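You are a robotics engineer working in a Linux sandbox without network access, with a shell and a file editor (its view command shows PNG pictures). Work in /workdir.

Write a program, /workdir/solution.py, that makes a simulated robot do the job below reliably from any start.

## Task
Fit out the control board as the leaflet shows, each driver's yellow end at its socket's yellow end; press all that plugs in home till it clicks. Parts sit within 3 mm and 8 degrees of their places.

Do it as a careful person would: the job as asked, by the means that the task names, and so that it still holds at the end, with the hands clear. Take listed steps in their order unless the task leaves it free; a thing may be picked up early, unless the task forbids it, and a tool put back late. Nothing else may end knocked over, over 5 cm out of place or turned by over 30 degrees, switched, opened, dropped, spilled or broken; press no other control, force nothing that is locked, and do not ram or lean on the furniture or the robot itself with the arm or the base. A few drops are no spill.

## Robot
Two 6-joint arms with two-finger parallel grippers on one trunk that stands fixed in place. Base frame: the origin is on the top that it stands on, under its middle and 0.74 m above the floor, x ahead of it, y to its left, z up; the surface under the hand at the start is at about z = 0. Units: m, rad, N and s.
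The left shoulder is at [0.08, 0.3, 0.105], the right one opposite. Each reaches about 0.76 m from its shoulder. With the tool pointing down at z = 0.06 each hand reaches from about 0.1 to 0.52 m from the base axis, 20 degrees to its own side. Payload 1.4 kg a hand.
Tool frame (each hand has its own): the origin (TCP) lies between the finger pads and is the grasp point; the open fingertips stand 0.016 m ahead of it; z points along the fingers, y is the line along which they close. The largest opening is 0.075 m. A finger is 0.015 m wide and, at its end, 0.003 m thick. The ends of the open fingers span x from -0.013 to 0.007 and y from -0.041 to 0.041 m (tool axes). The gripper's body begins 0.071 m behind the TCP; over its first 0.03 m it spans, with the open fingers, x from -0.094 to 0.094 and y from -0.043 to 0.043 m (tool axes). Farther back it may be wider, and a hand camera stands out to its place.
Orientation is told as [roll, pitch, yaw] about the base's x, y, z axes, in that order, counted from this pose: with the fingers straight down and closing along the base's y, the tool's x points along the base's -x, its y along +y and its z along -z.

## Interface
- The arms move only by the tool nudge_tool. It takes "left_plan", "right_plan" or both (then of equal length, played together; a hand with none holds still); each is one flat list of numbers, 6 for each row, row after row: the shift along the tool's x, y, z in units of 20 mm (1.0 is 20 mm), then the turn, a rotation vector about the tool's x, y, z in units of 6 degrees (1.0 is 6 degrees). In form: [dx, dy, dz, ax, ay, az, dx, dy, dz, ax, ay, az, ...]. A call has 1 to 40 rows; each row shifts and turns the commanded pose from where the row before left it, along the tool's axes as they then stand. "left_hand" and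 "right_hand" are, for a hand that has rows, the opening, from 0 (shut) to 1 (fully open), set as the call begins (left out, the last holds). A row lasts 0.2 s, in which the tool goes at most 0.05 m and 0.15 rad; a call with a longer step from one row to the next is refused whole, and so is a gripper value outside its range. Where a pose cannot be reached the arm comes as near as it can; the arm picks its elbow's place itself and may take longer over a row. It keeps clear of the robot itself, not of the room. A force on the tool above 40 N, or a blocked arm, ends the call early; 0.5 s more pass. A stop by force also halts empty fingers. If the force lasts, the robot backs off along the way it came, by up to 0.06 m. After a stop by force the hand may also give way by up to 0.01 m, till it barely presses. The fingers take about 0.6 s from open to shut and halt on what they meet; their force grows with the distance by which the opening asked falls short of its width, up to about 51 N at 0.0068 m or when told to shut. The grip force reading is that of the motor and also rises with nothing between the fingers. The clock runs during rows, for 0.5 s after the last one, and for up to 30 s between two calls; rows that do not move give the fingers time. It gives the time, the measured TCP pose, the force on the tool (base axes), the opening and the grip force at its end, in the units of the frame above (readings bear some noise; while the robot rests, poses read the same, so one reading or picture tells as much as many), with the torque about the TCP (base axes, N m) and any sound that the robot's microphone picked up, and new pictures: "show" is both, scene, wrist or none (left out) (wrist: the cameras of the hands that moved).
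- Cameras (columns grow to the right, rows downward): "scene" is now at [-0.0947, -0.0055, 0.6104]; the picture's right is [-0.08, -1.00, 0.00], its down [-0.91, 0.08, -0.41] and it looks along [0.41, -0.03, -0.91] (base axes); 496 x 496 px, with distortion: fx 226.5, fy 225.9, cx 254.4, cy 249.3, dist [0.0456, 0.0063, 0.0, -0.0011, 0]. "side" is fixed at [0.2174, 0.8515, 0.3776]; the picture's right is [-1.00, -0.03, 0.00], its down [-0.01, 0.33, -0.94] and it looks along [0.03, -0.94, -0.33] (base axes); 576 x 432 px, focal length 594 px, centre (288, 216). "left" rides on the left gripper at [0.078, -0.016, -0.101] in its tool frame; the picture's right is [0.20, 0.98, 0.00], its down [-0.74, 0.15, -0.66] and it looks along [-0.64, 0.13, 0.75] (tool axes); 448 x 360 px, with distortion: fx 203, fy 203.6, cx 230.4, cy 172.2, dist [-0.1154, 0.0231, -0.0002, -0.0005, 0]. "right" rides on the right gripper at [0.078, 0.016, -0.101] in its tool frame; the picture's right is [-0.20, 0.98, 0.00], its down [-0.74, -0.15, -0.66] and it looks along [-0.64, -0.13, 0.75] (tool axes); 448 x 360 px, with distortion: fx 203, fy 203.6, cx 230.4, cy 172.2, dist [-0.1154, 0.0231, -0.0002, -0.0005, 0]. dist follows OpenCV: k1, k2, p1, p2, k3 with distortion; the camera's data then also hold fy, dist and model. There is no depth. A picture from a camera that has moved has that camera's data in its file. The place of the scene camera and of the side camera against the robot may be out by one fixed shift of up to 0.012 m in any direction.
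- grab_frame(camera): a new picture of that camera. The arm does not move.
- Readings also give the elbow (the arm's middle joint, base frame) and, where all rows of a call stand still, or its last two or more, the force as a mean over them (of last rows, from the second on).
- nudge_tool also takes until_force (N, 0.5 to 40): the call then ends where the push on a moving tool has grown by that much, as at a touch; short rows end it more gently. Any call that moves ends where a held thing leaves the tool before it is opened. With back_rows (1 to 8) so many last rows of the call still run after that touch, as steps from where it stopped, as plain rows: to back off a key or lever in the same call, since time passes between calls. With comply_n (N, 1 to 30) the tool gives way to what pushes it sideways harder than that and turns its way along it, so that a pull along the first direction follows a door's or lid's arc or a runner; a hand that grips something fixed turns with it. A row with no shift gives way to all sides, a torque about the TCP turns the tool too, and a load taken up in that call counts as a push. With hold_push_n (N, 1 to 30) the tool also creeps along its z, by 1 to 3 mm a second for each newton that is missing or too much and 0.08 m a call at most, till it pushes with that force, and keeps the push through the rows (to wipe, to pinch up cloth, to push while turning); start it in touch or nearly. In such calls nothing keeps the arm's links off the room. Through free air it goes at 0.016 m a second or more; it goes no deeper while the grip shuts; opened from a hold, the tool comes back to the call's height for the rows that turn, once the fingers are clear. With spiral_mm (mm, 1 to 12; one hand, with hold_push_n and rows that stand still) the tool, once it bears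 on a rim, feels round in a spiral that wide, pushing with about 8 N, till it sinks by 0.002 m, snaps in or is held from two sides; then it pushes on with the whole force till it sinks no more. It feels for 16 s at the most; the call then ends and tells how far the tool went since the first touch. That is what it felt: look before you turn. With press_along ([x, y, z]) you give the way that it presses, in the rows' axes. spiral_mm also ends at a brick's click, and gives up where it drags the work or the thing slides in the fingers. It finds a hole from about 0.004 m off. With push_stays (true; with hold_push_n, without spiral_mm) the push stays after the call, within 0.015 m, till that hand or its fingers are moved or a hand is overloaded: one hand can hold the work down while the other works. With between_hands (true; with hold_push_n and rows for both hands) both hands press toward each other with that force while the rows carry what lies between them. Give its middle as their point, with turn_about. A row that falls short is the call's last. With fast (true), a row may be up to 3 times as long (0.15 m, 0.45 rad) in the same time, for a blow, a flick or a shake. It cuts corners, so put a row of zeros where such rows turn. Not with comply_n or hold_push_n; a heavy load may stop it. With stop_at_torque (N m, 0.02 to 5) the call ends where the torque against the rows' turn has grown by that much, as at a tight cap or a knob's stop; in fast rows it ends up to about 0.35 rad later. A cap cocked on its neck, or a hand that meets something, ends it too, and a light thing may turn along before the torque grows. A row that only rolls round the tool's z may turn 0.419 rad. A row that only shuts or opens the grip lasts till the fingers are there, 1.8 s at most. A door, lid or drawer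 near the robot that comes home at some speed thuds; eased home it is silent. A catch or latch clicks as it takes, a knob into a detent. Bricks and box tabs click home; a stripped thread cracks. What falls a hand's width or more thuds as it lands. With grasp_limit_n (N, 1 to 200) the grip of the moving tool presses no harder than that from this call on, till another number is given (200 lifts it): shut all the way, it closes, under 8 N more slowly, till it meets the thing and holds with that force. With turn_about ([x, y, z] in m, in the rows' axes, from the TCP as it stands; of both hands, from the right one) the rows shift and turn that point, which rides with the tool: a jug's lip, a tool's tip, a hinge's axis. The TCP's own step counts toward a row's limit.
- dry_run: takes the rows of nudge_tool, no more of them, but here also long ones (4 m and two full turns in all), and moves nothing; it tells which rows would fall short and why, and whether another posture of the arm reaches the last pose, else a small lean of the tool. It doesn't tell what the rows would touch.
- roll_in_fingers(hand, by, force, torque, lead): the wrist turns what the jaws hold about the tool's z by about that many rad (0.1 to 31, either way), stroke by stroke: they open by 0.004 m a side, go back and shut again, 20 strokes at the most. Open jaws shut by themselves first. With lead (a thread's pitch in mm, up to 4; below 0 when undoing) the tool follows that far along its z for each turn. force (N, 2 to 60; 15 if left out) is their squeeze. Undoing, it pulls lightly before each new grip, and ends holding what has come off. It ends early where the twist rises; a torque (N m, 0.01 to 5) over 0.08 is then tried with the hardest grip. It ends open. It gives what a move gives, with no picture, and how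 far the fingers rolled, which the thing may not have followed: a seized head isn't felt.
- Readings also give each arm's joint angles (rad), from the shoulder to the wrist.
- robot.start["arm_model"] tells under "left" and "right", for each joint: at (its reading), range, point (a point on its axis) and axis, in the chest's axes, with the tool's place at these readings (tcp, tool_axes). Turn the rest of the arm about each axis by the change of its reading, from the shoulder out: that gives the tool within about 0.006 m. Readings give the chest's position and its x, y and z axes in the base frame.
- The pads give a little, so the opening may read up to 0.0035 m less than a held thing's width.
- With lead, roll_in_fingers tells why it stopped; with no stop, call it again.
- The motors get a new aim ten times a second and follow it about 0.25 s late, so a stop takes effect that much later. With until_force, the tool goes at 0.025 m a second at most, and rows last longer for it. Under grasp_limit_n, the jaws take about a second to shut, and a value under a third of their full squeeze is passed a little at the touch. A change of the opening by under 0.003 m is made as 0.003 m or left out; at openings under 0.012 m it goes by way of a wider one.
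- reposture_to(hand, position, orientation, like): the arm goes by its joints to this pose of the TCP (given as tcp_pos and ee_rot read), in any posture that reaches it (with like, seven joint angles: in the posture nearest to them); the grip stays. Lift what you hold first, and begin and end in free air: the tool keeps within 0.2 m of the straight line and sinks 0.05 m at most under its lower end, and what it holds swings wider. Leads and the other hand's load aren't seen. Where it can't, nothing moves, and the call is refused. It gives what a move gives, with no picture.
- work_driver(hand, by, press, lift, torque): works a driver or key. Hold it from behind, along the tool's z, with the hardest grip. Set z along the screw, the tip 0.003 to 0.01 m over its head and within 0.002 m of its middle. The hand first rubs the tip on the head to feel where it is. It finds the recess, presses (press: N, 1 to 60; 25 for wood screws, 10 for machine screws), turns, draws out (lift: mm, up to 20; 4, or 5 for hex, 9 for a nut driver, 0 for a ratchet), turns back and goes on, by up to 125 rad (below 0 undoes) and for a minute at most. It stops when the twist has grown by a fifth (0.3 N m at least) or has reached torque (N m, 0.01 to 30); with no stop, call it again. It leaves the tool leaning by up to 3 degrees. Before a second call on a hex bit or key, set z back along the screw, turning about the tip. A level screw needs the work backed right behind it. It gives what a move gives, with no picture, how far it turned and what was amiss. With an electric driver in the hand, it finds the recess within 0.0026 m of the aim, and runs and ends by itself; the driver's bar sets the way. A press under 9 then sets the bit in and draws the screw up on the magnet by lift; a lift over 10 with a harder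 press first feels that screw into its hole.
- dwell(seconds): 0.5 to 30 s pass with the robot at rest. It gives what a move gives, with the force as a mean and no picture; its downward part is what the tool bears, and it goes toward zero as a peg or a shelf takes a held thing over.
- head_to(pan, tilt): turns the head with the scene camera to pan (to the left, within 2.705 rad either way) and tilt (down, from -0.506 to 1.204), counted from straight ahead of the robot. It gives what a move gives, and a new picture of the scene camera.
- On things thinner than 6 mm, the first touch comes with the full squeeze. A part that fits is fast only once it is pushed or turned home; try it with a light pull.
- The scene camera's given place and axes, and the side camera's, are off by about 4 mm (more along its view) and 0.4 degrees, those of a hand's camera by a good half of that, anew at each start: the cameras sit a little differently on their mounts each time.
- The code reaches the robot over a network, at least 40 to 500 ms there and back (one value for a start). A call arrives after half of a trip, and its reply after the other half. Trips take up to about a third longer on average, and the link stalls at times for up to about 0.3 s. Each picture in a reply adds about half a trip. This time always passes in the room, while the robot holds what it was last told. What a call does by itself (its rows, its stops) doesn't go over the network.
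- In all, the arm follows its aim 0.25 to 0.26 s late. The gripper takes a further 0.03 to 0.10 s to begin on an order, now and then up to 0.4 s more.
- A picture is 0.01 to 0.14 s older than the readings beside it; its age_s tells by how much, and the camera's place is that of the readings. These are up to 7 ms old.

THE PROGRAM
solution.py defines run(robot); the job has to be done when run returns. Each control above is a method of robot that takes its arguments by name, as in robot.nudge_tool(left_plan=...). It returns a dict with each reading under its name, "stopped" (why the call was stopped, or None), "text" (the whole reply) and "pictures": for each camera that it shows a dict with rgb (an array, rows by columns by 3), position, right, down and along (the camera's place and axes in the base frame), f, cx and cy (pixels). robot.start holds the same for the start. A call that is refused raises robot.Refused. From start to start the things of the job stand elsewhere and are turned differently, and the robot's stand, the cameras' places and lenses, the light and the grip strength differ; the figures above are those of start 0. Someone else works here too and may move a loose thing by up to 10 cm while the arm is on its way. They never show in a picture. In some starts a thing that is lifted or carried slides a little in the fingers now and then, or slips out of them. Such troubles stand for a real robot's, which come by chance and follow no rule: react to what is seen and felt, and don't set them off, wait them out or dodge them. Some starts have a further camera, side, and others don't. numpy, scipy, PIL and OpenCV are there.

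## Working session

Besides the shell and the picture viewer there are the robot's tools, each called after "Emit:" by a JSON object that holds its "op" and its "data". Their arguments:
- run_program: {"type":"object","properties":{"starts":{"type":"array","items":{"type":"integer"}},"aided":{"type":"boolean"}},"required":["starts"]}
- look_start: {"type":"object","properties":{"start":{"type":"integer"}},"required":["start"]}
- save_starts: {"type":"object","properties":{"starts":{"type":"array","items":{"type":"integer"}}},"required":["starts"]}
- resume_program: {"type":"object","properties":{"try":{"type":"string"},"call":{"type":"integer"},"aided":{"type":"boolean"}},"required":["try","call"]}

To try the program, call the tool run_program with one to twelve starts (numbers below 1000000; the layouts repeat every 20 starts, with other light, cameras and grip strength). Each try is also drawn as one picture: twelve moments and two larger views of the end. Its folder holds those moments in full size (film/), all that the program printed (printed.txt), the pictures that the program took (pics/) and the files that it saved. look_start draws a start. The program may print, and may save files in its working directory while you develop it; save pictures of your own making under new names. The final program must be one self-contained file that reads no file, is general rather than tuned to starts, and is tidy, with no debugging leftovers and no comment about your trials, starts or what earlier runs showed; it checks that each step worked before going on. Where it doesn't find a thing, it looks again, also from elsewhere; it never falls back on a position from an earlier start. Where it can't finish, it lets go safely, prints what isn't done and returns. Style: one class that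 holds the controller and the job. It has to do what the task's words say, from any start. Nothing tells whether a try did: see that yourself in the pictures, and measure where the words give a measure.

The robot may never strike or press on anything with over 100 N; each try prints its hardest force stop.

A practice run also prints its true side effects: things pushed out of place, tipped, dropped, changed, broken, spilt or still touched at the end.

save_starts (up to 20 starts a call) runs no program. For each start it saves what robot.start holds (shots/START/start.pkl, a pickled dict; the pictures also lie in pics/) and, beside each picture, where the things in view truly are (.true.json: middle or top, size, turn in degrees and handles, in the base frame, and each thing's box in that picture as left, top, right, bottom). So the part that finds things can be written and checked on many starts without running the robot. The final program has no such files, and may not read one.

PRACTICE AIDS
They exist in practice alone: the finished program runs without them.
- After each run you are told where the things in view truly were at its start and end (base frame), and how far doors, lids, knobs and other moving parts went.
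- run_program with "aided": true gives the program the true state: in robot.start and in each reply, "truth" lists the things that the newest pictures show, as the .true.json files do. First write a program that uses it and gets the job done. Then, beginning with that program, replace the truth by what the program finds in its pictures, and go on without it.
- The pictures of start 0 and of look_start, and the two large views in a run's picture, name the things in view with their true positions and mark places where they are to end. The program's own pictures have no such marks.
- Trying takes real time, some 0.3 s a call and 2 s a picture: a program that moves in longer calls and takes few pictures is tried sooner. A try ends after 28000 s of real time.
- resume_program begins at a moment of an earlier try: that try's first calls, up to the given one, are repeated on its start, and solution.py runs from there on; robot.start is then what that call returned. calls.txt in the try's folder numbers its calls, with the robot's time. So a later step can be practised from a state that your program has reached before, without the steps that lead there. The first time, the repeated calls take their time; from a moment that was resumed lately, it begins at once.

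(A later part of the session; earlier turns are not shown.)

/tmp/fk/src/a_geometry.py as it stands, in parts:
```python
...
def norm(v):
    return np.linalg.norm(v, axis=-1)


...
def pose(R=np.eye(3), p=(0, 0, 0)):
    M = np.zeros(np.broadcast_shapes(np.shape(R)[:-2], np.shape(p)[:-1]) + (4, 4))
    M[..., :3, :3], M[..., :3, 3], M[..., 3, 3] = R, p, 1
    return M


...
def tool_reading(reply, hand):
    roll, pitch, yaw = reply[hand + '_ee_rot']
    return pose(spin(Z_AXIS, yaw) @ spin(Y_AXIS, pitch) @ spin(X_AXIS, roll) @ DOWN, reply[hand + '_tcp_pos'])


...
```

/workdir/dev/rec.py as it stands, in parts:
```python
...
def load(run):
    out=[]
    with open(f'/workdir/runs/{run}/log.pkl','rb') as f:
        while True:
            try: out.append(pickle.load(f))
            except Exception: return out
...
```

View /workdir/runs/021_start2/film.png

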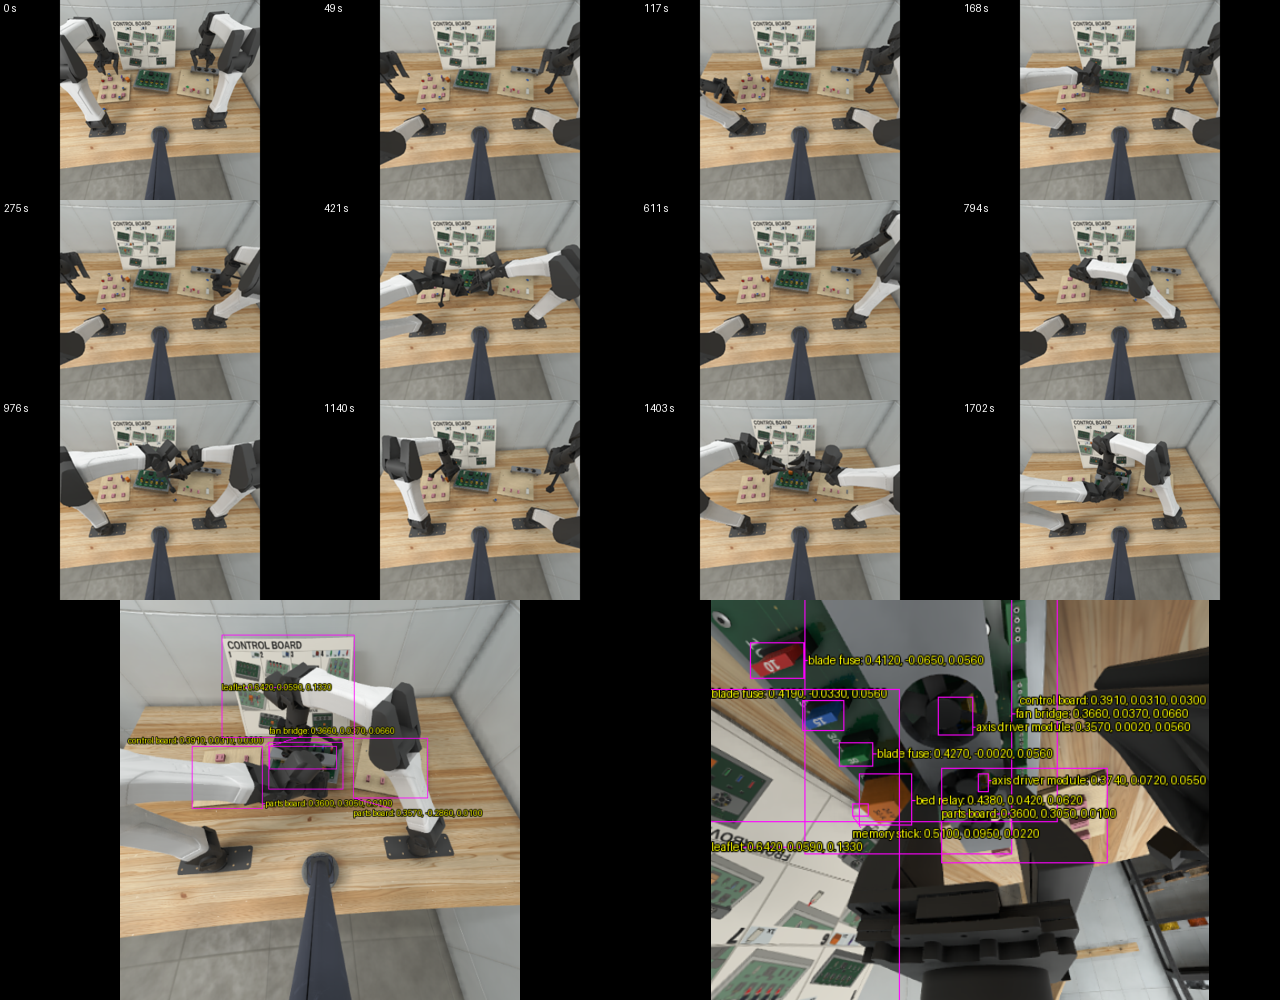

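```bash
cd /workdir && cat > dev/t55.py <<'E'
from rec import *
from l_job import *
def track(run):
    L=load(run); C={h:tool_reading(L[0][2],h) for h in HANDS}; out=[]
    for n,(name,kw,r) in enumerate(L):
        if name!='nudge_tool': continue
        for h in HANDS:
            if h+'_plan' in kw:
                for row in np.reshape(kw[h+'_plan'],(-1,6)): C[h]=C[h]@pose(rot(row[3:]*np.radians(6)),row[:3]*.02)
                M=tool_reading(r,h); d=gap(C[h],M,M[:3,3]); out.append((n,h,d,r,len(kw[h+'_plan'])//6,C[h].copy()))
                if r['stopped'] and 'measured' in r['stopped']: C[h]=M
    return out
if __name__=='__main__':
  for s in (0,2,3,6,11):
    T=track(f'021_start{s}'); print(s)
    for n,h,d,r,k,C in T:
        if norm(d[:3])>.035 or r['stopped']: print('  ',n,h,k,'%.0f mm %.2f rad'%(norm(d[:3])*1e3,norm(d[3:])),np.round(r[h+'_contact_force']),(r['stopped'] or '')[:70])
    x=np.array([norm(d[:3]) for n,h,d,r,k,C in T]); print('  pct',np.percentile(x,[25,50,75,90])*1e3)
E
cd dev; python3 t55.py
```

```text
0
   51 left 10 45 mm 2.19 rad [-0.  1. -1.] 
   52 left 6 290 mm 2.18 rad [-1. -1. -0.] 
   53 left 1 290 mm 2.18 rad [ 0.  0. -0.] 
   54 left 25 446 mm 2.18 rad [ 0. -0.  0.] 
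   55 left 1 446 mm 2.18 rad [1. 1. 0.] 
   56 left 8 380 mm 2.19 rad [-3.  2. -1.] 
   57 left 1 380 mm 2.19 rad [ 0. -1. -1.] 
   58 left 19 455 mm 2.18 rad [-1.  3. -1.] 
   59 left 1 455 mm 2.18 rad [-0.  1. -0.] 
   60 left 13 205 mm 2.18 rad [-0.  1. -1.] 
   61 left 1 205 mm 2.18 rad [1. 0. 1.] 
   62 left 18 169 mm 2.17 rad [ 0. -0.  1.] 
   63 left 1 169 mm 2.17 rad [ 0. -1.  1.] 
   64 left 5 162 mm 2.18 rad [-0.  0.  1.] 
   76 left 7 247 mm 2.18 rad [1. 0. 1.] 
   77 left 1 246 mm 2.18 rad [-1.  1.  0.] 
   78 left 7 165 mm 2.18 rad [ 1. -1. -1.] 
   82 left 8 105 mm 2.24 rad [ 1. -0.  0.] 
   83 left 2 128 mm 2.31 rad [-0. -1.  1.] 
   84 left 7 156 mm 2.30 rad [0. 0. 1.] 
   85 left 1 157 mm 2.30 rad [ 1.  1. -1.] 
   86 left 15 206 mm 2.31 rad [ 1. -1.  1.] 
   87 left 1 205 mm 2.31 rad [-0. -0. -0.] 
   88 left 2 215 mm 2.30 rad [-0.  1.  1.] 
   89 left 1 216 mm 2.29 rad [-1. -0.  1.] 
   90 left 1 215 mm 2.30 rad [-0. -1. -1.] 
   91 left 1 216 mm 2.30 rad [ 1.  0. -0.] 
   92 left 1 216 mm 2.30 rad [ 0. -1.  0.] 
   93 left 1 214 mm 2.30 rad [-2. -1. -1.] 
   94 left 1 216 mm 2.30 rad [-0.  0. -0.] 
   95 left 1 215 mm 2.30 rad [-1. -1. -1.] 
   96 left 1 215 mm 2.30 rad [-0. -0. -1.] 
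   97 left 2 225 mm 2.30 rad [-0. -0.  1.] 
   98 left 1 226 mm 2.30 rad [0. 0. 1.] 
   99 left 1 226 mm 2.30 rad [-1. -2.  2.] 
   100 left 1 226 mm 2.30 rad [-0. -0.  1.] 
   101 left 3 205 mm 2.30 rad [-1.  1. -2.] 
   102 left 1 205 mm 2.30 rad [-1. -0. -0.] 
   103 left 20 626 mm 2.29 rad [-1.  1. -2.] 
   104 left 1 626 mm 2.29 rad [-1.  1. -0.] 
   123 left 1 627 mm 2.30 rad [-1. -0.  0.] 
   124 left 3 586 mm 2.30 rad [-1. -1. -2.] 
   126 left 1 586 mm 2.29 rad [-0.  0. -0.] 
   127 left 10 161 mm 2.30 rad [ 0. -0. -1.] 
   142 right 4 38 mm 0.14 rad [ 0.  0. 12.] 
   143 right 4 44 mm 0.17 rad [ 0.  1. 13.] 
   149 left 1 160 mm 2.30 rad [-0.  0.  1.] 
   150 left 10 324 mm 2.30 rad [-1. -0. -1.] 
   151 left 1 324 mm 2.30 rad [-1.  1. -0.] 
   152 left 2 336 mm 2.30 rad [1. 0. 1.] 
   153 left 1 332 mm 2.30 rad [-0. -1.  1.] 
   154 left 1 330 mm 2.30 rad [2. 0. 0.] 
   155 left 1 328 mm 2.30 rad [ 0.  0. -1.] 
   156 left 1 328 mm 2.30 rad [ 0.  0. -0.] 
   157 left 1 328 mm 2.30 rad [ 1. -0.  0.] 
   158 left 1 328 mm 2.30 rad [ 1. -1. -0.] 
   159 left 1 328 mm 2.30 rad [ 0. -0. -0.] 
   160 left 1 328 mm 2.30 rad [ 0. -0.  0.] 
   161 left 1 328 mm 2.30 rad [ 1. -0.  0.] 
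   162 left 2 335 mm 2.30 rad [0. 1. 0.] 
   163 left 1 335 mm 2.30 rad [-4. -1.  0.] 
   164 left 1 337 mm 2.30 rad [-0.  1.  2.] 
   165 left 1 337 mm 2.29 rad [-2.  1.  2.] 
   166 left 1 337 mm 2.30 rad [0. 0. 1.] 
   167 left 3 339 mm 2.30 rad [-2. -1. -1.] 
   168 left 1 340 mm 2.30 rad [-0.  0. -1.] 
   169 left 7 625 mm 2.30 rad [-3.  0.  0.] 
   170 left 1 625 mm 2.30 rad [-0.  0. -1.] 
   186 left 1 626 mm 2.30 rad [-1. -0.  0.] 
   187 left 3 585 mm 2.30 rad [-1. -0. -2.] 
   189 left 1 584 mm 2.30 rad [ 0. -1. -1.] 
   190 left 11 163 mm 2.30 rad [ 1. -1.  1.] 
   213 right 4 36 mm 0.14 rad [ 0.  1. 13.] 
   214 right 4 46 mm 0.17 rad [ 1.  1. 16.] 
   215 right 4 53 mm 0.20 rad [ 1.  2. 17.] 
   221 left 1 163 mm 2.30 rad [0. 1. 0.] 
   222 left 10 432 mm 2.30 rad [-0.  0.  1.] 
   223 left 1 432 mm 2.30 rad [ 1. -0.  0.] 
   224 left 2 442 mm 2.30 rad [0. 0. 1.] 
   225 left 1 442 mm 2.30 rad [-0.  0.  0.] 
   226 left 1 442 mm 2.29 rad [0. 0. 0.] 
   227 left 1 442 mm 2.30 rad [ 2. -2. -0.] 
   228 left 1 442 mm 2.30 rad [ 0. -0. -0.] 
   229 left 1 441 mm 2.30 rad [ 1. -1.  0.] 
   230 left 1 441 mm 2.31 rad [-2.  1. -0.] 
   231 left 1 441 mm 2.30 rad [-0.  0. -2.] 
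   232 left 1 441 mm 2.30 rad [-2.  2. -1.] 
   233 left 1 440 mm 2.30 rad [-0.  1. -1.] 
   234 left 1 451 mm 2.30 rad [ 0. -0.  0.] 
   235 left 1 450 mm 2.30 rad [-0. -1.  0.] 
   236 left 1 450 mm 2.30 rad [-1.  0.  0.] 
   237 left 1 451 mm 2.30 rad [ 1. -1.  2.] 
   238 left 1 451 mm 2.30 rad [ 1. -1. -0.] 
   239 left 3 432 mm 2.30 rad [ 0.  1. -1.] 
   240 left 1 432 mm 2.30 rad [0. 0. 0.] 
   241 left 14 697 mm 2.29 rad [-2.  1. -1.] 
   242 left 1 697 mm 2.29 rad [-1. -0.  0.] 
   261 left 1 697 mm 2.29 rad [-1.  1.  1.] 
   262 left 3 647 mm 2.30 rad [ 3. -2.  0.] 
   264 left 1 647 mm 2.30 rad [-1.  0. -1.] 
   265 left 10 158 mm 2.30 rad [0. 1. 1.] 
   289 right 4 44 mm 0.18 rad [ 0.  2. 14.] 
   290 right 4 52 mm 0.20 rad [ 0.  1. 16.] 
   297 left 11 666 mm 2.30 rad [ 1. -2.  1.] 
   298 left 1 666 mm 2.30 rad [0. 0. 0.] 
   299 left 4 402 mm 2.30 rad [-1.  1. -2.] 
   300 left 1 402 mm 2.30 rad [-0.  0. -0.] 
   301 left 6 425 mm 2.29 rad [-2. -2. -2.] 
   302 left 1 425 mm 2.29 rad [-1. -0.  0.] 
   303 left 4 320 mm 2.29 rad [1. 1. 1.] 
   304 left 1 320 mm 2.29 rad [ 0.  0. -1.] 
   305 left 6 96 mm 2.30 rad [-1.  1. -2.] 
   306 left 1 96 mm 2.30 rad [0. 1. 0.] 
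   307 left 14 154 mm 2.31 rad [ 0. -0. -0.] 
   319 left 10 86 mm 2.29 rad [-2. -0. -0.] 
   320 left 1 86 mm 2.29 rad [ 0.  0. -1.] 
   321 left 18 129 mm 2.30 rad [0. 0. 2.] 
   322 left 1 129 mm 2.30 rad [-0. -1.  0.] 
   323 left 1 129 mm 2.30 rad [-0. -1.  0.] 
   324 left 14 174 mm 2.31 rad [ 1. -1.  1.] 
   325 left 1 174 mm 2.31 rad [ 0. -0. -0.] 
   326 left 2 189 mm 2.30 rad [ 0. -0.  1.] 
   327 left 1 191 mm 2.30 rad [ 0. -2. -1.] 
   328 left 1 192 mm 2.30 rad [ 0.  1. -0.] 
   329 left 1 190 mm 2.30 rad [-0. -1. -1.] 
   330 left 1 190 mm 2.30 rad [-0. -1.  0.] 
   331 left 1 189 mm 2.30 rad [-1.  0. -0.] 
   332 left 1 189 mm 2.30 rad [-0. -0.  0.] 
   333 left 1 190 mm 2.30 rad [-1. -0. -0.] 
   334 left 1 190 mm 2.30 rad [-0.  1. -0.] 
   335 left 1 197 mm 2.30 rad [ 1. -0.  1.] 
   336 left 1 199 mm 2.30 rad [1. 0. 0.] 
   337 left 1 200 mm 2.30 rad [ 0. -1.  0.] 
   338 left 1 200 mm 2.30 rad [-1. -1.  3.] 
   339 left 1 200 mm 2.30 rad [-0. -2.  3.] 
   340 left 3 169 mm 2.30 rad [-2.  0. -3.] 
   341 left 1 169 mm 2.30 rad [ 1. -1. -0.] 
   342 left 21 638 mm 2.30 rad [3. 0. 0.] 
   343 left 1 638 mm 2.30 rad [ 1. -1. -0.] 
   360 left 1 638 mm 2.30 rad [0. 0. 1.] 
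   361 left 3 573 mm 2.30 rad [-1. -1. -1.] 
   363 left 1 573 mm 2.30 rad [ 0. -1. -1.] 
   364 left 12 161 mm 2.30 rad [ 1. -1. -1.] 
   394 left 1 162 mm 2.30 rad [ 0.  0. -1.] 
   395 left 10 149 mm 2.29 rad [-1. -0. -0.] 
   396 left 1 149 mm 2.29 rad [-1. -1. -0.] 
   397 left 2 141 mm 2.30 rad [0. 1. 1.] 
   398 left 1 140 mm 2.29 rad [ 1. -0.  0.] 
   399 left 1 138 mm 2.30 rad [3. 1. 0.] 
   400 left 1 137 mm 2.30 rad [-2. -0. -0.] 
   401 left 1 137 mm 2.30 rad [-0. -1. -0.] 
   402 left 1 137 mm 2.30 rad [ 0.  0. -0.] 
   403 left 1 137 mm 2.29 rad [-0.  0. -1.] 
   404 left 1 139 mm 2.30 rad [-2. -1. -1.] 
   405 left 1 140 mm 2.30 rad [0. 0. 1.] 
   406 left 1 140 mm 2.30 rad [ 0. -0.  1.] 
   407 left 2 134 mm 2.30 rad [-1. -2.  1.] 
   408 left 1 135 mm 2.30 rad [-2.  0.  2.] 
   409 left 1 134 mm 2.30 rad [0. 1. 2.] 
   410 left 1 133 mm 2.30 rad [-1. -1.  2.] 
   411 left 1 133 mm 2.30 rad [-1. -0.  1.] 
   412 left 3 153 mm 2.30 rad [-0. -1. -2.] 
   413 left 1 153 mm 2.30 rad [-0. -0. -1.] 
   414 left 10 646 mm 2.30 rad [2. 1. 1.] 
   415 left 1 646 mm 2.30 rad [ 1.  0. -0.] 
   434 left 1 646 mm 2.30 rad [-0. -0. -0.] 
   435 left 3 584 mm 2.30 rad [ 1. -1. -1.] 
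   437 left 1 585 mm 2.30 rad [ 0. -0.  0.] 
   438 left 11 162 mm 2.30 rad [ 1. -1. -1.] 
   456 right 4 36 mm 0.14 rad [ 1.  1. 14.] 
   457 right 4 42 mm 0.17 rad [ 0.  0. 14.] 
   484 left 1 161 mm 2.30 rad [-0.  0.  0.] 
   485 left 26 649 mm 2.31 rad [-2.  0. -2.] 
   486 left 1 649 mm 2.31 rad [0. 0. 0.] 
   487 left 2 682 mm 2.30 rad [ 1. -2.  1.] 
   488 left 1 680 mm 2.30 rad [ 1. -0.  2.] 
   489 left 1 678 mm 2.30 rad [ 1. -1.  1.] 
   490 left 1 678 mm 2.29 rad [-1.  1. -2.] 
   491 left 1 678 mm 2.29 rad [-1.  0. -1.] 
   492 left 1 680 mm 2.29 rad [-2.  2. -1.] 
   493 left 1 679 mm 2.30 rad [-0. -0. -1.] 
   494 left 1 679 mm 2.30 rad [-0.  0. -1.] 
   495 left 1 679 mm 2.30 rad [ 1. -1.  1.] 
   496 left 1 679 mm 2.30 rad [-0.  0. -1.] 
   497 left 1 692 mm 2.30 rad [-0.  1.  0.] 
   498 left 1 692 mm 2.30 rad [1. 0. 1.] 
   499 left 1 692 mm 2.31 rad [0. 0. 1.] 
   500 left 1 692 mm 2.31 rad [0. 1. 0.] 
   501 left 1 692 mm 2.31 rad [ 0. -0.  0.] 
   504 left 1 692 mm 2.31 rad [-1.  1. -1.] 
   507 left 8 765 mm 2.30 rad [-2.  3. -2.] 
   508 left 1 765 mm 2.30 rad [-1. -0. -1.] 
   509 left 3 758 mm 2.30 rad [ 3. -4.  1.] 
   510 left 1 758 mm 2.30 rad [ 1. -2.  0.] 
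   511 left 1 758 mm 2.30 rad [ 0. -1. -0.] 
   512 left 1 758 mm 2.30 rad [ 1. -0.  1.] 
   513 left 1 758 mm 2.29 rad [ 3. -4.  1.] 
   514 left 1 758 mm 2.29 rad [ 1. -1.  1.] 
   515 left 1 760 mm 2.29 rad [ 1. -0.  0.] 
   516 left 5 759 mm 2.32 rad [-0. -1.  3.] 
   517 left 1 759 mm 2.29 rad [-1.  1. -1.] 
   518 left 7 758 mm 2.34 rad [0. 1. 9.] 
   519 left 4 757 mm 2.35 rad [ 0.  1. 11.] 
   520 left 4 756 mm 2.37 rad [ 0. -1. 16.] 
   521 left 4 754 mm 2.39 rad [ 0.  0. 17.] 
   522 left 4 760 mm 2.30 rad [-2.  1. -2.] 
   523 left 1 760 mm 2.30 rad [ 0.  0. -0.] 
   524 left 3 745 mm 2.30 rad [-1. -0. -1.] 
   525 left 1 745 mm 2.30 rad [ 0.  0. -1.] 
   526 left 17 158 mm 2.29 rad [-1. -0.  0.] 
   549 left 1 158 mm 2.30 rad [ 0.  0. -0.] 
   550 left 12 752 mm 2.30 rad [ 1.  0. -0.] 
   551 left 1 752 mm 2.30 rad [1. 0. 0.] 
   552 left 3 801 mm 2.30 rad [-4.  4.  1.] 
   553 left 1 801 mm 2.30 rad [ 3.  1. -0.] 
   554 left 1 801 mm 2.29 rad [ 0.  2. -1.] 
   555 left 1 801 mm 2.29 rad [ 1.  1. -1.] 
   556 left 1 801 mm 2.29 rad [ 2.  2. -0.] 
   557 left 1 804 mm 2.29 rad [-1.  3. -0.] 
   558 left 1 808 mm 2.30 rad [-2.  4. -1.] 
   559 left 1 809 mm 2.30 rad [-1.  3. -2.] 
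   560 left 1 809 mm 2.30 rad [-0.  3. -2.] 
   561 left 1 809 mm 2.30 rad [-1.  2. -1.] 
   562 left 1 827 mm 2.30 rad [-4.  7. -0.] 
   563 left 1 832 mm 2.29 rad [-0.  4. -0.] 
   564 left 1 832 mm 2.29 rad [-1.  6. -1.] 
   565 left 1 832 mm 2.29 rad [-0.  4. -1.] 
   566 left 1 836 mm 2.29 rad [-0.  3. -1.] 
   567 left 1 837 mm 2.29 rad [-0.  2.  0.] 
   568 left 3 798 mm 2.30 rad [ 2. -2. -1.] 
   570 left 13 162 mm 2.30 rad [ 0. -1.  2.] 
   573 left 1 162 mm 2.30 rad [ 0. -1.  0.] 
   574 left 12 747 mm 2.30 rad [0. 1. 1.] 
   575 left 1 747 mm 2.30 rad [-1. -1.  0.] 
   576 left 2 791 mm 2.30 rad [1. 2. 1.] 
   577 left 1 794 mm 2.30 rad [-2.  2.  0.] 
   578 left 1 794 mm 2.30 rad [2. 2. 2.] 
   579 left 1 795 mm 2.30 rad [1. 2. 1.] 
   580 left 1 795 mm 2.30 rad [0. 2. 1.] 
   581 left 1 801 mm 2.30 rad [0. 2. 2.] 
   582 left 1 803 mm 2.30 rad [-4.  2.  0.] 
   583 left 1 801 mm 2.31 rad [0. 1. 0.] 
   584 left 1 800 mm 2.30 rad [-3.  2. -0.] 
   585 left 1 800 mm 2.30 rad [0. 2. 0.] 
   586 left 1 817 mm 2.30 rad [-3.  4.  1.] 
   587 left 1 825 mm 2.30 rad [-4.  4.  1.] 
   588 left 1 826 mm 2.30 rad [0. 4. 1.] 
   589 left 1 826 mm 2.30 rad [ 0.  3. -1.] 
   590 left 1 828 mm 2.30 rad [1. 3. 1.] 
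   591 left 3 786 mm 2.30 rad [-0. -1. -2.] 
   593 left 13 160 mm 2.30 rad [-1. -2. -1.] 
   596 left 1 160 mm 2.30 rad [ 1. -0.  0.] 
   597 left 22 642 mm 2.30 rad [-0.  2. -1.] 
   598 left 1 641 mm 2.30 rad [1. 1. 1.] 
   599 left 2 674 mm 2.30 rad [-1. -0.  1.] 
   600 left 1 676 mm 2.30 rad [-0.  0.  1.] 
   601 left 1 676 mm 2.30 rad [-2.  1. -2.] 
   602 left 1 675 mm 2.30 rad [-1. -1. -0.] 
   603 left 1 675 mm 2.30 rad [-0. -0. -0.] 
   604 left 1 674 mm 2.30 rad [ 0. -0.  1.] 
   605 left 1 674 mm 2.30 rad [-0.  0.  0.] 
   606 left 1 674 mm 2.30 rad [-1. -0.  1.] 
   607 left 1 673 mm 2.30 rad [-0.  0. -1.] 
   608 left 1 673 mm 2.30 rad [-0. -0. -1.] 
   609 left 1 685 mm 2.29 rad [-2.  0. -0.] 
   610 left 1 688 mm 2.29 rad [-1.  1.  0.] 
   611 left 1 691 mm 2.29 rad [-1.  2.  0.] 
   612 left 1 692 mm 2.29 rad [1. 0. 0.] 
   613 left 1 694 mm 2.30 rad [-0.  2. -0.] 
   616 left 1 694 mm 2.30 rad [ 0. -0. -0.] 
   619 left 11 745 mm 2.30 rad [-4.  4.  1.] 
   620 left 1 745 mm 2.29 rad [-0.  1.  1.] 
   621 left 3 734 mm 2.29 rad [ 0. -1.  1.] 
   622 left 1 733 mm 2.29 rad [ 1. -0.  0.] 
   623 left 1 733 mm 2.29 rad [-0. -0.  1.] 
   624 left 1 733 mm 2.29 rad [-1.  2.  0.] 
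   625 left 1 734 mm 2.29 rad [0. 1. 0.] 
   626 left 1 734 mm 2.29 rad [-3.  2. -0.] 
   627 left 1 735 mm 2.29 rad [ 0. -1.  1.] 
   628 left 1 735 mm 2.30 rad [0. 1. 0.] 
   629 left 6 734 mm 2.32 rad [-0.  1.  5.] 
   630 left 1 734 mm 2.30 rad [-2.  2. -0.] 
   631 left 7 733 mm 2.34 rad [0. 0. 9.] 
   632 left 4 731 mm 2.36 rad [ 0.  0. 12.] 
   633 left 4 729 mm 2.38 rad [-1. -1. 15.] 
   634 left 3 734 mm 2.30 rad [ 1. -1.  2.] 
   635 left 1 731 mm 2.30 rad [-1.  1. -1.] 
   636 left 3 717 mm 2.30 rad [-1.  0. -1.] 
   637 left 1 717 mm 2.30 rad [ 0. -1. -1.] 
   638 left 17 160 mm 2.29 rad [-0. -1. -2.] 
   661 left 1 160 mm 2.29 rad [1. 0. 1.] 
   662 left 21 567 mm 2.31 rad [-0.  2.  1.] 
   663 left 1 567 mm 2.30 rad [0. 0. 0.] 
   664 left 2 598 mm 2.30 rad [ 1. -0.  0.] 
   665 left 1 597 mm 2.30 rad [ 0. -0.  1.] 
   666 left 1 596 mm 2.30 rad [-0. -1.  0.] 
   667 left 1 595 mm 2.30 rad [ 1. -0.  0.] 
   668 left 1 595 mm 2.30 rad [-1. -1. -0.] 
   669 left 1 592 mm 2.30 rad [ 0. -2. -0.] 
   670 left 1 593 mm 2.30 rad [-0. -1. -0.] 
   671 left 1 594 mm 2.30 rad [ 0.  0. -0.] 
   672 left 1 594 mm 2.29 rad [-1.  0. -0.] 
   673 left 1 594 mm 2.29 rad [-1.  0. -1.] 
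   674 left 1 605 mm 2.30 rad [ 0. -0.  4.] 
   675 left 1 608 mm 2.31 rad [0. 2. 2.] 
   676 left 1 609 mm 2.31 rad [-0. -0.  2.] 
   677 left 1 609 mm 2.32 rad [0. 2. 2.] 
   678 left 1 608 mm 2.32 rad [-1.  0.  2.] 
   681 left 1 608 mm 2.32 rad [0. 1. 2.] 
   684 left 7 709 mm 2.30 rad [-2.  2. -0.] 
   685 left 1 709 mm 2.30 rad [-1. -0.  1.] 
   686 left 2 711 mm 2.29 rad [-2.  2.  0.] 
   687 left 1 709 mm 2.30 rad [-2.  1. -0.] 
   688 left 1 710 mm 2.30 rad [ 3. -3.  1.] 
   689 left 1 710 mm 2.30 rad [ 0. -1. -0.] 
   690 left 1 712 mm 2.30 rad [ 1. -1.  0.] 
   691 left 1 711 mm 2.30 rad [1. 0. 1.] 
   692 left 1 713 mm 2.30 rad [ 0. -0.  0.] 
   693 left 1 713 mm 2.29 rad [ 1. -1.  0.] 
   694 left 1 712 mm 2.29 rad [ 1. -0.  0.] 
   695 left 6 714 mm 2.32 rad [-0. -1.  6.] 
   696 left 1 713 mm 2.30 rad [-2.  2.  0.] 
   697 left 1 713 mm 2.30 rad [-1.  1.  0.] 
   698 left 1 712 mm 2.30 rad [ 0. -0. -0.] 
   699 left 1 713 mm 2.30 rad [-0.  1. -0.] 
   700 left 1 713 mm 2.30 rad [-1.  0.  1.] 
   701 left 6 714 mm 2.32 rad [-1.  2.  5.] 
   702 left 1 713 mm 2.30 rad [-1.  2.  0.] 
   703 left 7 714 mm 2.34 rad [-0.  1. 10.] 
   704 left 4 713 mm 2.36 rad [-0.  1. 12.] 
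   705 left 4 712 mm 2.37 rad [ 1. -0. 16.] 
   706 left 2 713 mm 2.30 rad [-2.  2.  0.] 
   707 left 1 712 mm 2.30 rad [ 0. -0.  1.] 
   708 left 3 695 mm 2.30 rad [ 1.  1. -1.] 
   709 left 1 695 mm 2.30 rad [ 0.  0. -1.] 
   710 left 1 696 mm 2.30 rad [-1.  0. -1.] 
   711 left 27 376 mm 2.30 rad [-1. -1. -0.] 
< truncated lines 339-1266 >
.... -0. -1.] 
   630 right 22 255 mm 0.68 rad [ 1.  1. -0.] 
   631 right 1 255 mm 0.68 rad [0. 0. 0.] 
   632 left 1 154 mm 1.14 rad [-0.  0.  1.] 
   633 left 9 184 mm 1.15 rad [0. 0. 1.] 
   634 left 1 184 mm 1.14 rad [0. 0. 1.] 
   635 left 2 195 mm 1.14 rad [0. 0. 2.] 
   636 left 1 194 mm 1.14 rad [ 0. -1.  1.] 
   637 left 1 195 mm 1.14 rad [ 1.  0. -1.] 
   638 left 1 193 mm 1.14 rad [ 0.  0. -1.] 
   639 left 1 193 mm 1.14 rad [-1.  0. -1.] 
   640 left 1 195 mm 1.14 rad [-0.  0. -1.] 
   641 left 1 195 mm 1.14 rad [ 0. -0.  1.] 
   642 left 1 194 mm 1.14 rad [ 1.  0. -0.] 
   643 left 1 193 mm 1.14 rad [1. 1. 1.] 
   644 left 1 201 mm 1.14 rad [-0. -0.  1.] 
   645 left 1 201 mm 1.14 rad [-1.  0. -0.] 
   646 left 1 203 mm 1.14 rad [-3.  1. -1.] 
   647 left 1 204 mm 1.14 rad [-0.  1.  0.] 
   648 left 1 204 mm 1.14 rad [-0.  1.  0.] 
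   649 right 1 253 mm 0.67 rad [ 1.  1. -0.] 
   650 right 3 234 mm 0.67 rad [ 0.  0. -1.] 
   651 left 1 204 mm 1.14 rad [0. 1. 0.] 
   652 right 1 234 mm 0.67 rad [ 0. -1. -1.] 
   653 right 12 127 mm 0.67 rad [ 0.  0. -3.] 
   654 left 18 251 mm 1.14 rad [-2.  2.  0.] 
   655 left 1 252 mm 1.14 rad [-0.  0.  0.] 
   656 left 3 236 mm 1.14 rad [1. 0. 1.] 
   657 left 1 235 mm 1.14 rad [-0.  0.  1.] 
   658 left 1 235 mm 1.14 rad [ 0. -1.  0.] 
   659 left 1 234 mm 1.14 rad [-0. -0.  1.] 
   660 left 1 233 mm 1.14 rad [ 1. -1.  1.] 
   661 left 1 233 mm 1.14 rad [ 0. -1. -1.] 
   662 left 1 234 mm 1.14 rad [ 1. -0.  1.] 
   663 left 1 234 mm 1.14 rad [-2.  2.  0.] 
   664 left 1 234 mm 1.14 rad [-2.  2.  0.] 
   665 left 6 227 mm 1.15 rad [ 1. -1.  6.] 
   666 left 1 233 mm 1.14 rad [ 1. -2.  1.] 
   667 left 7 221 mm 1.15 rad [-1.  1.  8.] 
   668 left 4 216 mm 1.16 rad [ 1.  0. 12.] 
   669 left 4 212 mm 1.17 rad [-0. -1. 15.] 
   670 left 4 207 mm 1.18 rad [ 1. -2. 18.] 
   671 left 4 229 mm 1.14 rad [ 1. -1.  2.] 
   672 left 1 228 mm 1.14 rad [-0.  1. -1.] 
   673 left 3 232 mm 1.14 rad [-0.  0. -1.] 
   674 left 1 232 mm 1.14 rad [0. 0. 0.] 
   675 left 15 154 mm 1.15 rad [ 1. -0.  0.] 
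   676 right 1 127 mm 0.67 rad [-1. -1. -0.] 
   677 right 18 163 mm 0.68 rad [-1. -2. -0.] 
   678 right 1 163 mm 0.68 rad [ 1. -1.  0.] 
   679 right 2 172 mm 0.68 rad [ 0. -1.  1.] 
   680 right 1 172 mm 0.68 rad [ 0. -0. -0.] 
   681 right 1 171 mm 0.68 rad [-1.  0.  0.] 
   682 right 1 172 mm 0.68 rad [0. 0. 0.] 
   683 right 1 171 mm 0.68 rad [0. 0. 0.] 
   684 right 1 170 mm 0.67 rad [ 0. -0. -1.] 
   685 right 1 170 mm 0.66 rad [-2. -2. -0.] 
   686 right 1 170 mm 0.66 rad [ 0.  0. -0.] 
   687 right 1 170 mm 0.66 rad [-0. -0.  1.] 
   688 right 1 175 mm 0.68 rad [ 0. -1.  0.] 
   689 right 1 175 mm 0.68 rad [-1.  0.  4.] 
   690 right 1 176 mm 0.68 rad [0. 0. 2.] 
   691 right 3 161 mm 0.67 rad [-1. -1. -1.] 
   692 right 1 162 mm 0.68 rad [ 1. -0.  0.] 
   693 right 23 196 mm 0.67 rad [-4. -0. -1.] 
   694 right 1 197 mm 0.67 rad [-0.  0.  0.] 
   695 left 1 154 mm 1.15 rad [0. 0. 1.] 
   696 left 15 298 mm 1.14 rad [-1.  1. -0.] 
   697 left 1 297 mm 1.14 rad [-0.  0.  1.] 
   698 left 2 304 mm 1.14 rad [-1.  1. -0.] 
   699 left 1 309 mm 1.15 rad [ 1.  1. -2.] 
   700 left 1 308 mm 1.14 rad [ 0.  1. -1.] 
   701 left 1 308 mm 1.14 rad [0. 0. 0.] 
   702 left 1 308 mm 1.14 rad [0. 1. 0.] 
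   703 left 1 308 mm 1.14 rad [ 0.  0. -0.] 
   704 left 1 308 mm 1.14 rad [-0. -1.  0.] 
   705 left 1 306 mm 1.14 rad [-1.  0. -2.] 
   706 left 1 308 mm 1.14 rad [-1.  2. -0.] 
   707 left 1 307 mm 1.14 rad [ 0. -0. -1.] 
   708 left 1 314 mm 1.14 rad [-1.  1.  0.] 
   709 left 1 316 mm 1.14 rad [-1.  1. -0.] 
   710 left 1 315 mm 1.14 rad [-0.  0.  1.] 
   711 left 1 315 mm 1.14 rad [-2.  2.  2.] 
   712 left 1 314 mm 1.14 rad [0. 0. 0.] 
   713 right 1 198 mm 0.68 rad [ 0.  0. -0.] 
   714 right 3 178 mm 0.67 rad [-0.  1. -0.] 
   715 left 1 314 mm 1.14 rad [0. 0. 0.] 
   716 right 1 178 mm 0.67 rad [-0. -0. -1.] 
   717 right 11 126 mm 0.67 rad [ 0. -1.  1.] 
   718 left 18 234 mm 1.14 rad [-3.  3. -2.] 
   719 left 1 233 mm 1.14 rad [-1.  1. -0.] 
   720 left 3 222 mm 1.14 rad [0. 1. 1.] 
   721 left 1 219 mm 1.14 rad [-2.  2.  0.] 
   722 left 1 220 mm 1.15 rad [ 1. -0.  0.] 
   723 left 1 219 mm 1.14 rad [ 3. -4.  1.] 
   724 left 1 221 mm 1.14 rad [-0.  1. -1.] 
   725 left 1 220 mm 1.14 rad [ 0. -0. -1.] 
   726 left 1 221 mm 1.14 rad [ 1. -1. -0.] 
   727 left 1 218 mm 1.14 rad [-3.  3. -2.] 
   728 left 1 219 mm 1.14 rad [-1.  0.  0.] 
   729 left 1 219 mm 1.14 rad [-1.  1.  1.] 
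   730 left 6 211 mm 1.15 rad [-1.  0.  4.] 
   731 left 1 218 mm 1.14 rad [-1.  2. -0.] 
   732 left 7 205 mm 1.15 rad [ 2. -0.  8.] 
   733 left 4 199 mm 1.16 rad [ 0. -1. 13.] 
   734 left 4 193 mm 1.17 rad [ 0.  0. 15.] 
   735 left 3 215 mm 1.14 rad [ 2. -2.  2.] 
   736 left 1 214 mm 1.14 rad [-1.  0.  1.] 
   737 left 3 218 mm 1.14 rad [-1.  0. -1.] 
   738 left 1 218 mm 1.14 rad [-1. -1. -1.] 
   739 left 1 218 mm 1.14 rad [ 0. -0. -0.] 
   740 left 9 260 mm 1.14 rad [-2.  1. -0.] 
   741 left 1 260 mm 1.14 rad [ 0. -0.  1.] 
   742 left 3 255 mm 1.14 rad [2. 0. 1.] 
   743 left 1 255 mm 1.14 rad [-1.  0.  0.] 
   744 left 1 255 mm 1.14 rad [-2.  0. -0.] 
   745 left 1 256 mm 1.14 rad [ 4. -1.  0.] 
   746 left 1 255 mm 1.14 rad [ 0. -1. -1.] 
   747 left 1 255 mm 1.14 rad [ 0. -0.  0.] 
   748 left 1 253 mm 1.14 rad [ 1. -1. -1.] 
   749 left 1 253 mm 1.14 rad [1. 0. 1.] 
   750 left 1 253 mm 1.14 rad [-2.  0. -0.] 
   751 left 1 253 mm 1.14 rad [-0.  0. -1.] 
   752 left 2 256 mm 1.14 rad [ 2. -0.  1.] 
   753 left 1 253 mm 1.14 rad [ 0. -0.  0.] 
   754 left 1 253 mm 1.14 rad [-1.  0.  0.] 
   755 left 3 250 mm 1.14 rad [-1.  0. -1.] 
   756 left 1 251 mm 1.14 rad [1. 0. 0.] 
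   757 left 20 174 mm 1.14 rad [ 2.  1. -1.] 
   758 left 1 174 mm 1.14 rad [ 1. -0. -0.] 
   759 right 1 125 mm 0.67 rad [0. 0. 1.] 
   760 right 22 195 mm 0.68 rad [ 0. -1.  0.] 
   761 right 1 195 mm 0.68 rad [ 1. -1. -0.] 
   762 right 2 211 mm 0.68 rad [1. 0. 0.] 
   763 right 1 211 mm 0.68 rad [-1. -3. -2.] 
   764 right 1 211 mm 0.67 rad [-0.  2.  1.] 
   765 right 1 210 mm 0.67 rad [1. 0. 0.] 
   766 right 1 210 mm 0.67 rad [1. 1. 0.] 
   767 right 1 208 mm 0.67 rad [-1.  0.  1.] 
   768 right 1 209 mm 0.67 rad [-0. -1. -1.] 
   769 right 1 210 mm 0.67 rad [-0.  0.  2.] 
   770 right 1 213 mm 0.68 rad [1. 2. 2.] 
   771 right 1 212 mm 0.68 rad [ 0. -0.  1.] 
   772 right 2 226 mm 0.67 rad [0. 0. 1.] 
   773 right 1 228 mm 0.68 rad [0. 2. 1.] 
   774 right 1 226 mm 0.68 rad [1. 0. 0.] 
   775 right 1 225 mm 0.67 rad [-0. -0.  0.] 
   776 right 1 225 mm 0.67 rad [-1. -1. -0.] 
   777 left 1 175 mm 1.14 rad [ 0. -0. -0.] 
   778 left 3 157 mm 1.15 rad [-2. -1. -0.] 
   779 right 1 225 mm 0.67 rad [0. 0. 0.] 
   780 left 1 157 mm 1.15 rad [-1. -1. -1.] 
   781 left 14 155 mm 1.14 rad [1. 0. 1.] 
   782 right 10 234 mm 0.67 rad [-2. -3.  0.] 
   783 right 1 235 mm 0.67 rad [-1. -1. -0.] 
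   784 right 3 248 mm 0.67 rad [1. 0. 2.] 
   785 right 1 248 mm 0.68 rad [1. 3. 0.] 
   786 right 1 247 mm 0.68 rad [3. 3. 0.] 
   787 right 1 247 mm 0.68 rad [-0.  1.  0.] 
   788 right 1 247 mm 0.68 rad [1. 0. 0.] 
   789 right 1 247 mm 0.67 rad [-1. -1.  0.] 
   790 right 1 247 mm 0.67 rad [-2. -4.  0.] 
   791 right 1 247 mm 0.67 rad [-0. -0.  0.] 
   792 right 1 249 mm 0.67 rad [-0.  2.  0.] 
   793 right 1 249 mm 0.67 rad [-0.  1.  0.] 
   794 right 7 260 mm 0.69 rad [ 0. -1.  4.] 
   795 right 1 252 mm 0.68 rad [-3. -2.  1.] 
   796 right 8 269 mm 0.72 rad [ 0.  0. 10.] 
   797 right 4 276 mm 0.73 rad [ 1.  3. 13.] 
   798 right 4 282 mm 0.75 rad [-1.  1. 14.] 
   799 right 3 256 mm 0.68 rad [ 1. -0. -0.] 
   800 right 1 254 mm 0.68 rad [ 1. -0. -0.] 
   801 right 3 235 mm 0.68 rad [-1. -0. -0.] 
   802 right 1 235 mm 0.68 rad [ 0.  0. -0.] 
   803 right 15 125 mm 0.66 rad [1. 0. 2.] 
   804 left 11 250 mm 1.15 rad [-0.  0.  1.] 
   805 left 1 250 mm 1.15 rad [-1. -0.  1.] 
   806 left 15 171 mm 1.13 rad [ 0.  0. -0.] 
   807 left 1 171 mm 1.13 rad [ 0.  0. -0.] 
   808 left 8 153 mm 1.14 rad [-0.  1. -3.] 
   810 left 13 308 mm 1.14 rad [-1. -0.  0.] 
   811 left 1 308 mm 1.14 rad [-2. -0.  0.] 
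   812 left 7 97 mm 1.15 rad [1. 1. 1.] 
   813 left 1 97 mm 1.14 rad [1. 0. 1.] 
   814 left 10 249 mm 1.15 rad [-4.  0. -2.] 
   815 left 1 249 mm 1.15 rad [-1.  0. -1.] 
   816 left 7 238 mm 1.15 rad [-2. -2. -1.] 
   817 left 1 238 mm 1.14 rad [-1. -1.  0.] 
   818 left 5 172 mm 1.14 rad [0. 1. 1.] 
   819 left 1 171 mm 1.14 rad [-0.  1.  0.] 
   820 left 14 150 mm 1.14 rad [0. 1. 1.] 
   821 right 9 193 mm 0.68 rad [-2. -0. -2.] 
   822 right 1 193 mm 0.68 rad [-1.  0. -0.] 
   823 right 4 130 mm 0.67 rad [ 2. -0.  1.] 
   824 right 1 130 mm 0.67 rad [ 1. -0. -0.] 
   825 right 7 208 mm 0.67 rad [-1.  0.  1.] 
   826 right 1 207 mm 0.67 rad [ 0. -0.  0.] 
   827 right 5 228 mm 0.67 rad [-3.  2. -2.] 
   828 right 1 229 mm 0.67 rad [-1.  1. -1.] 
   829 right 5 129 mm 0.67 rad [ 1. -0. -0.] 
   830 right 1 129 mm 0.67 rad [ 0. -1. -0.] 
   831 right 9 124 mm 0.67 rad [ 0. -0.  1.] 
   832 left 15 180 mm 1.15 rad [-3.  1.  0.] 
   833 left 1 180 mm 1.14 rad [-0.  1. -0.] 
   834 left 21 291 mm 1.14 rad [-2.  1. -0.] 
   835 left 1 291 mm 1.14 rad [-1.  1. -0.] 
   836 left 1 292 mm 1.14 rad [0. 0. 1.] 
   837 left 7 247 mm 1.15 rad [ 0. -0.  1.] 
   838 left 1 248 mm 1.15 rad [-0.  0. -1.] 
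   839 left 2 250 mm 1.15 rad [1. 0. 1.] 
   840 left 1 248 mm 1.15 rad [-2.  1. -0.] 
   841 left 1 245 mm 1.14 rad [ 4. -2.  1.] 
   842 left 1 244 mm 1.14 rad [-0.  1. -1.] 
   843 left 1 244 mm 1.14 rad [-0. -1. -0.] 
   844 left 1 248 mm 1.14 rad [-2. -0.  0.] 
   845 left 1 247 mm 1.14 rad [-1.  0. -1.] 
   846 left 1 245 mm 1.14 rad [-3.  1. -1.] 
   847 left 1 245 mm 1.14 rad [-1. -0.  0.] 
   848 left 1 245 mm 1.14 rad [-0.  0. -0.] 
   849 left 2 245 mm 1.14 rad [-0.  0.  0.] 
   850 left 1 246 mm 1.14 rad [-2.  1. -1.] 
   851 left 1 246 mm 1.14 rad [ 0. -1. -1.] 
   852 left 1 246 mm 1.14 rad [-1.  0. -2.] 
   853 left 1 246 mm 1.14 rad [ 1. -0.  0.] 
   854 left 3 254 mm 1.14 rad [-1.  0. -1.] 
   855 left 1 254 mm 1.14 rad [ 1.  0. -1.] 
   856 left 16 207 mm 1.14 rad [ 1. -1.  0.] 
   857 left 1 207 mm 1.14 rad [ 0. -0. -1.] 
   858 left 3 197 mm 1.14 rad [ 0. -0.  2.] 
   859 left 1 194 mm 1.14 rad [ 0. -0. -0.] 
   860 left 1 194 mm 1.14 rad [1. 0. 1.] 
   861 left 1 194 mm 1.14 rad [ 2. -2.  1.] 
   862 left 1 193 mm 1.14 rad [ 1. -2.  1.] 
   863 left 1 193 mm 1.15 rad [-1.  2. -1.] 
   864 left 1 193 mm 1.15 rad [0. 0. 1.] 
   865 left 1 194 mm 1.14 rad [-1.  2. -3.] 
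   866 left 1 194 mm 1.14 rad [-2.  2. -2.] 
   867 left 6 183 mm 1.14 rad [-0.  1.  6.] 
   868 left 1 193 mm 1.14 rad [-1.  1. -3.] 
   869 left 7 174 mm 1.15 rad [0. 1. 8.] 
   870 left 4 166 mm 1.15 rad [ 0. -0. 11.] 
   871 left 2 190 mm 1.14 rad [-1.  2. -2.] 
   872 left 1 191 mm 1.14 rad [-0.  0. -1.] 
   873 left 3 192 mm 1.15 rad [ 0. -0. -1.] 
   874 left 1 192 mm 1.14 rad [-1.  0. -1.] 
   875 left 15 154 mm 1.14 rad [-0.  0. -2.] 
   876 right 1 123 mm 0.67 rad [-0.  1. -1.] 
   877 right 6 169 mm 0.68 rad [-1.  1.  0.] 
   878 right 1 169 mm 0.68 rad [-0.  1. -0.] 
   879 right 2 167 mm 0.68 rad [ 1. -0.  0.] 
   880 right 1 169 mm 0.67 rad [ 1. -1.  0.] 
   881 right 1 169 mm 0.67 rad [ 0. -1.  1.] 
   882 right 1 168 mm 0.67 rad [-0.  1.  0.] 
   883 right 1 168 mm 0.67 rad [-1.  0.  0.] 
   884 right 1 169 mm 0.67 rad [-1.  0. -1.] 
   885 right 1 170 mm 0.68 rad [-1.  0. -1.] 
   886 right 1 170 mm 0.68 rad [-1.  0. -1.] 
   887 right 1 170 mm 0.68 rad [ 2. -1.  0.] 
   888 right 1 170 mm 0.68 rad [ 1. -0.  0.] 
   889 right 1 169 mm 0.68 rad [-3.  1. -0.] 
   890 right 1 167 mm 0.67 rad [-3.  2.  0.] 
   891 right 1 170 mm 0.67 rad [ 1. -1. -1.] 
   892 right 1 167 mm 0.67 rad [ 2. -1.  0.] 
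   893 right 1 167 mm 0.67 rad [ 0. -0.  0.] 
   894 right 3 166 mm 0.67 rad [-4.  1. -1.] 
   895 right 1 167 mm 0.67 rad [ 0. -1.  0.] 
   896 right 23 182 mm 0.68 rad [2. 2. 0.] 
   897 right 1 182 mm 0.68 rad [1. 0. 0.] 
   898 left 1 154 mm 1.14 rad [ 1. -0.  1.] 
   899 left 16 279 mm 1.14 rad [ 2. -0.  1.] 
   900 left 1 279 mm 1.14 rad [0. 1. 1.] 
   901 left 2 304 mm 1.14 rad [0. 1. 2.] 
   902 left 1 305 mm 1.14 rad [-1.  1. -0.] 
   903 left 1 305 mm 1.15 rad [-1.  1. -0.] 
   904 left 1 305 mm 1.14 rad [-0. -0. -1.] 
   905 left 1 305 mm 1.14 rad [ 1. -1. -0.] 
   906 left 1 303 mm 1.14 rad [1. 0. 0.] 
   907 left 1 303 mm 1.14 rad [-0.  0. -1.] 
   908 left 1 305 mm 1.13 rad [-1.  0. -0.] 
   909 left 1 305 mm 1.13 rad [-1. -0.  0.] 
   910 left 2 321 mm 1.15 rad [-3.  2.  0.] 
   911 left 1 322 mm 1.14 rad [-1.  0. -0.] 
   912 left 1 321 mm 1.14 rad [-1.  0.  0.] 
   913 left 1 320 mm 1.14 rad [ 0.  1. -1.] 
   914 left 1 320 mm 1.14 rad [ 0. -0.  0.] 
   915 right 1 182 mm 0.68 rad [ 1. -0.  0.] 
   916 right 3 161 mm 0.67 rad [ 0.  1. -0.] 
   917 left 1 320 mm 1.14 rad [-0.  1.  1.] 
   918 right 1 161 mm 0.67 rad [1. 1. 1.] 
   919 right 15 122 mm 0.67 rad [ 0.  1. -1.] 
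   920 left 20 94 mm 1.14 rad [-2.  0.  1.] 
   921 left 1 94 mm 1.14 rad [ 0.  0. -1.] 
   922 right 13 207 mm 0.68 rad [2. 1. 2.] 
   923 right 1 207 mm 0.68 rad [ 0. -1.  0.] 
   924 left 3 84 mm 1.14 rad [0. 0. 1.] 
   925 left 1 83 mm 1.14 rad [ 2. -1.  0.] 
   926 left 1 83 mm 1.14 rad [ 0. -2.  0.] 
   927 right 1 207 mm 0.68 rad [-0. -0.  0.] 
   928 right 12 185 mm 0.68 rad [1. 1. 0.] 
   929 right 1 185 mm 0.68 rad [ 1. -1. -1.] 
   930 right 2 188 mm 0.68 rad [ 0. -0.  1.] 
   931 right 1 189 mm 0.67 rad [-0. -0.  0.] 
   932 right 1 189 mm 0.67 rad [1. 0. 0.] 
   933 right 1 191 mm 0.68 rad [-1. -0. -0.] 
   934 right 1 191 mm 0.67 rad [-0. -2. -0.] 
   935 right 1 191 mm 0.67 rad [1. 0. 0.] 
   936 right 1 191 mm 0.68 rad [-1.  0. -0.] 
   937 right 6 201 mm 0.68 rad [-1. -0. 12.] 
   938 right 7 214 mm 0.70 rad [-0.  3. 27.] 
   939 left 1 83 mm 1.14 rad [ 1. -0. -1.] 
   940 left 1 82 mm 1.14 rad [-2.  0.  1.] 
   941 left 1 82 mm 1.14 rad [ 1. -0. -0.] 
   942 left 1 83 mm 1.14 rad [0. 0. 0.] 
   943 left 1 84 mm 1.15 rad [-1.  0.  1.] 
   944 left 1 84 mm 1.15 rad [ 1. -0.  1.] 
   945 left 8 117 mm 1.13 rad [-0.  3.  1.] 
   946 left 2 92 mm 1.14 rad [-1.  0.  2.] 
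   947 left 11 147 mm 1.11 rad [ 2.  6. -0.] 
   948 left 5 169 mm 1.10 rad [0. 8. 2.] 
   949 left 4 104 mm 1.14 rad [ 1. -0.  0.] 
   950 left 1 104 mm 1.14 rad [ 1. -0. -0.] 
   951 left 3 94 mm 1.14 rad [-0. -0. -0.] 
   952 right 3 195 mm 0.68 rad [-1. -1.  5.] 
   953 right 2 179 mm 0.67 rad [-1. -0. -2.] 
   954 left 1 94 mm 1.14 rad [ 0. -1. -0.] 
   955 right 10 126 mm 0.67 rad [ 1. -1. -0.] 
   956 left 1 94 mm 1.14 rad [ 0.  0. -1.] 
   957 left 13 173 mm 1.15 rad [1. 1. 1.] 
   958 left 1 173 mm 1.15 rad [-1. -0. -0.] 
   959 left 2 176 mm 1.15 rad [-2. -0. -0.] 
   960 left 1 178 mm 1.14 rad [-2. -0.  0.] 
   961 left 1 177 mm 1.15 rad [ 0.  2. -1.] 
   962 left 1 176 mm 1.14 rad [-1. -0. -1.] 
   963 left 1 176 mm 1.15 rad [-1.  0. -0.] 
  pct [168.68 207.64 253.52 279.86]
```

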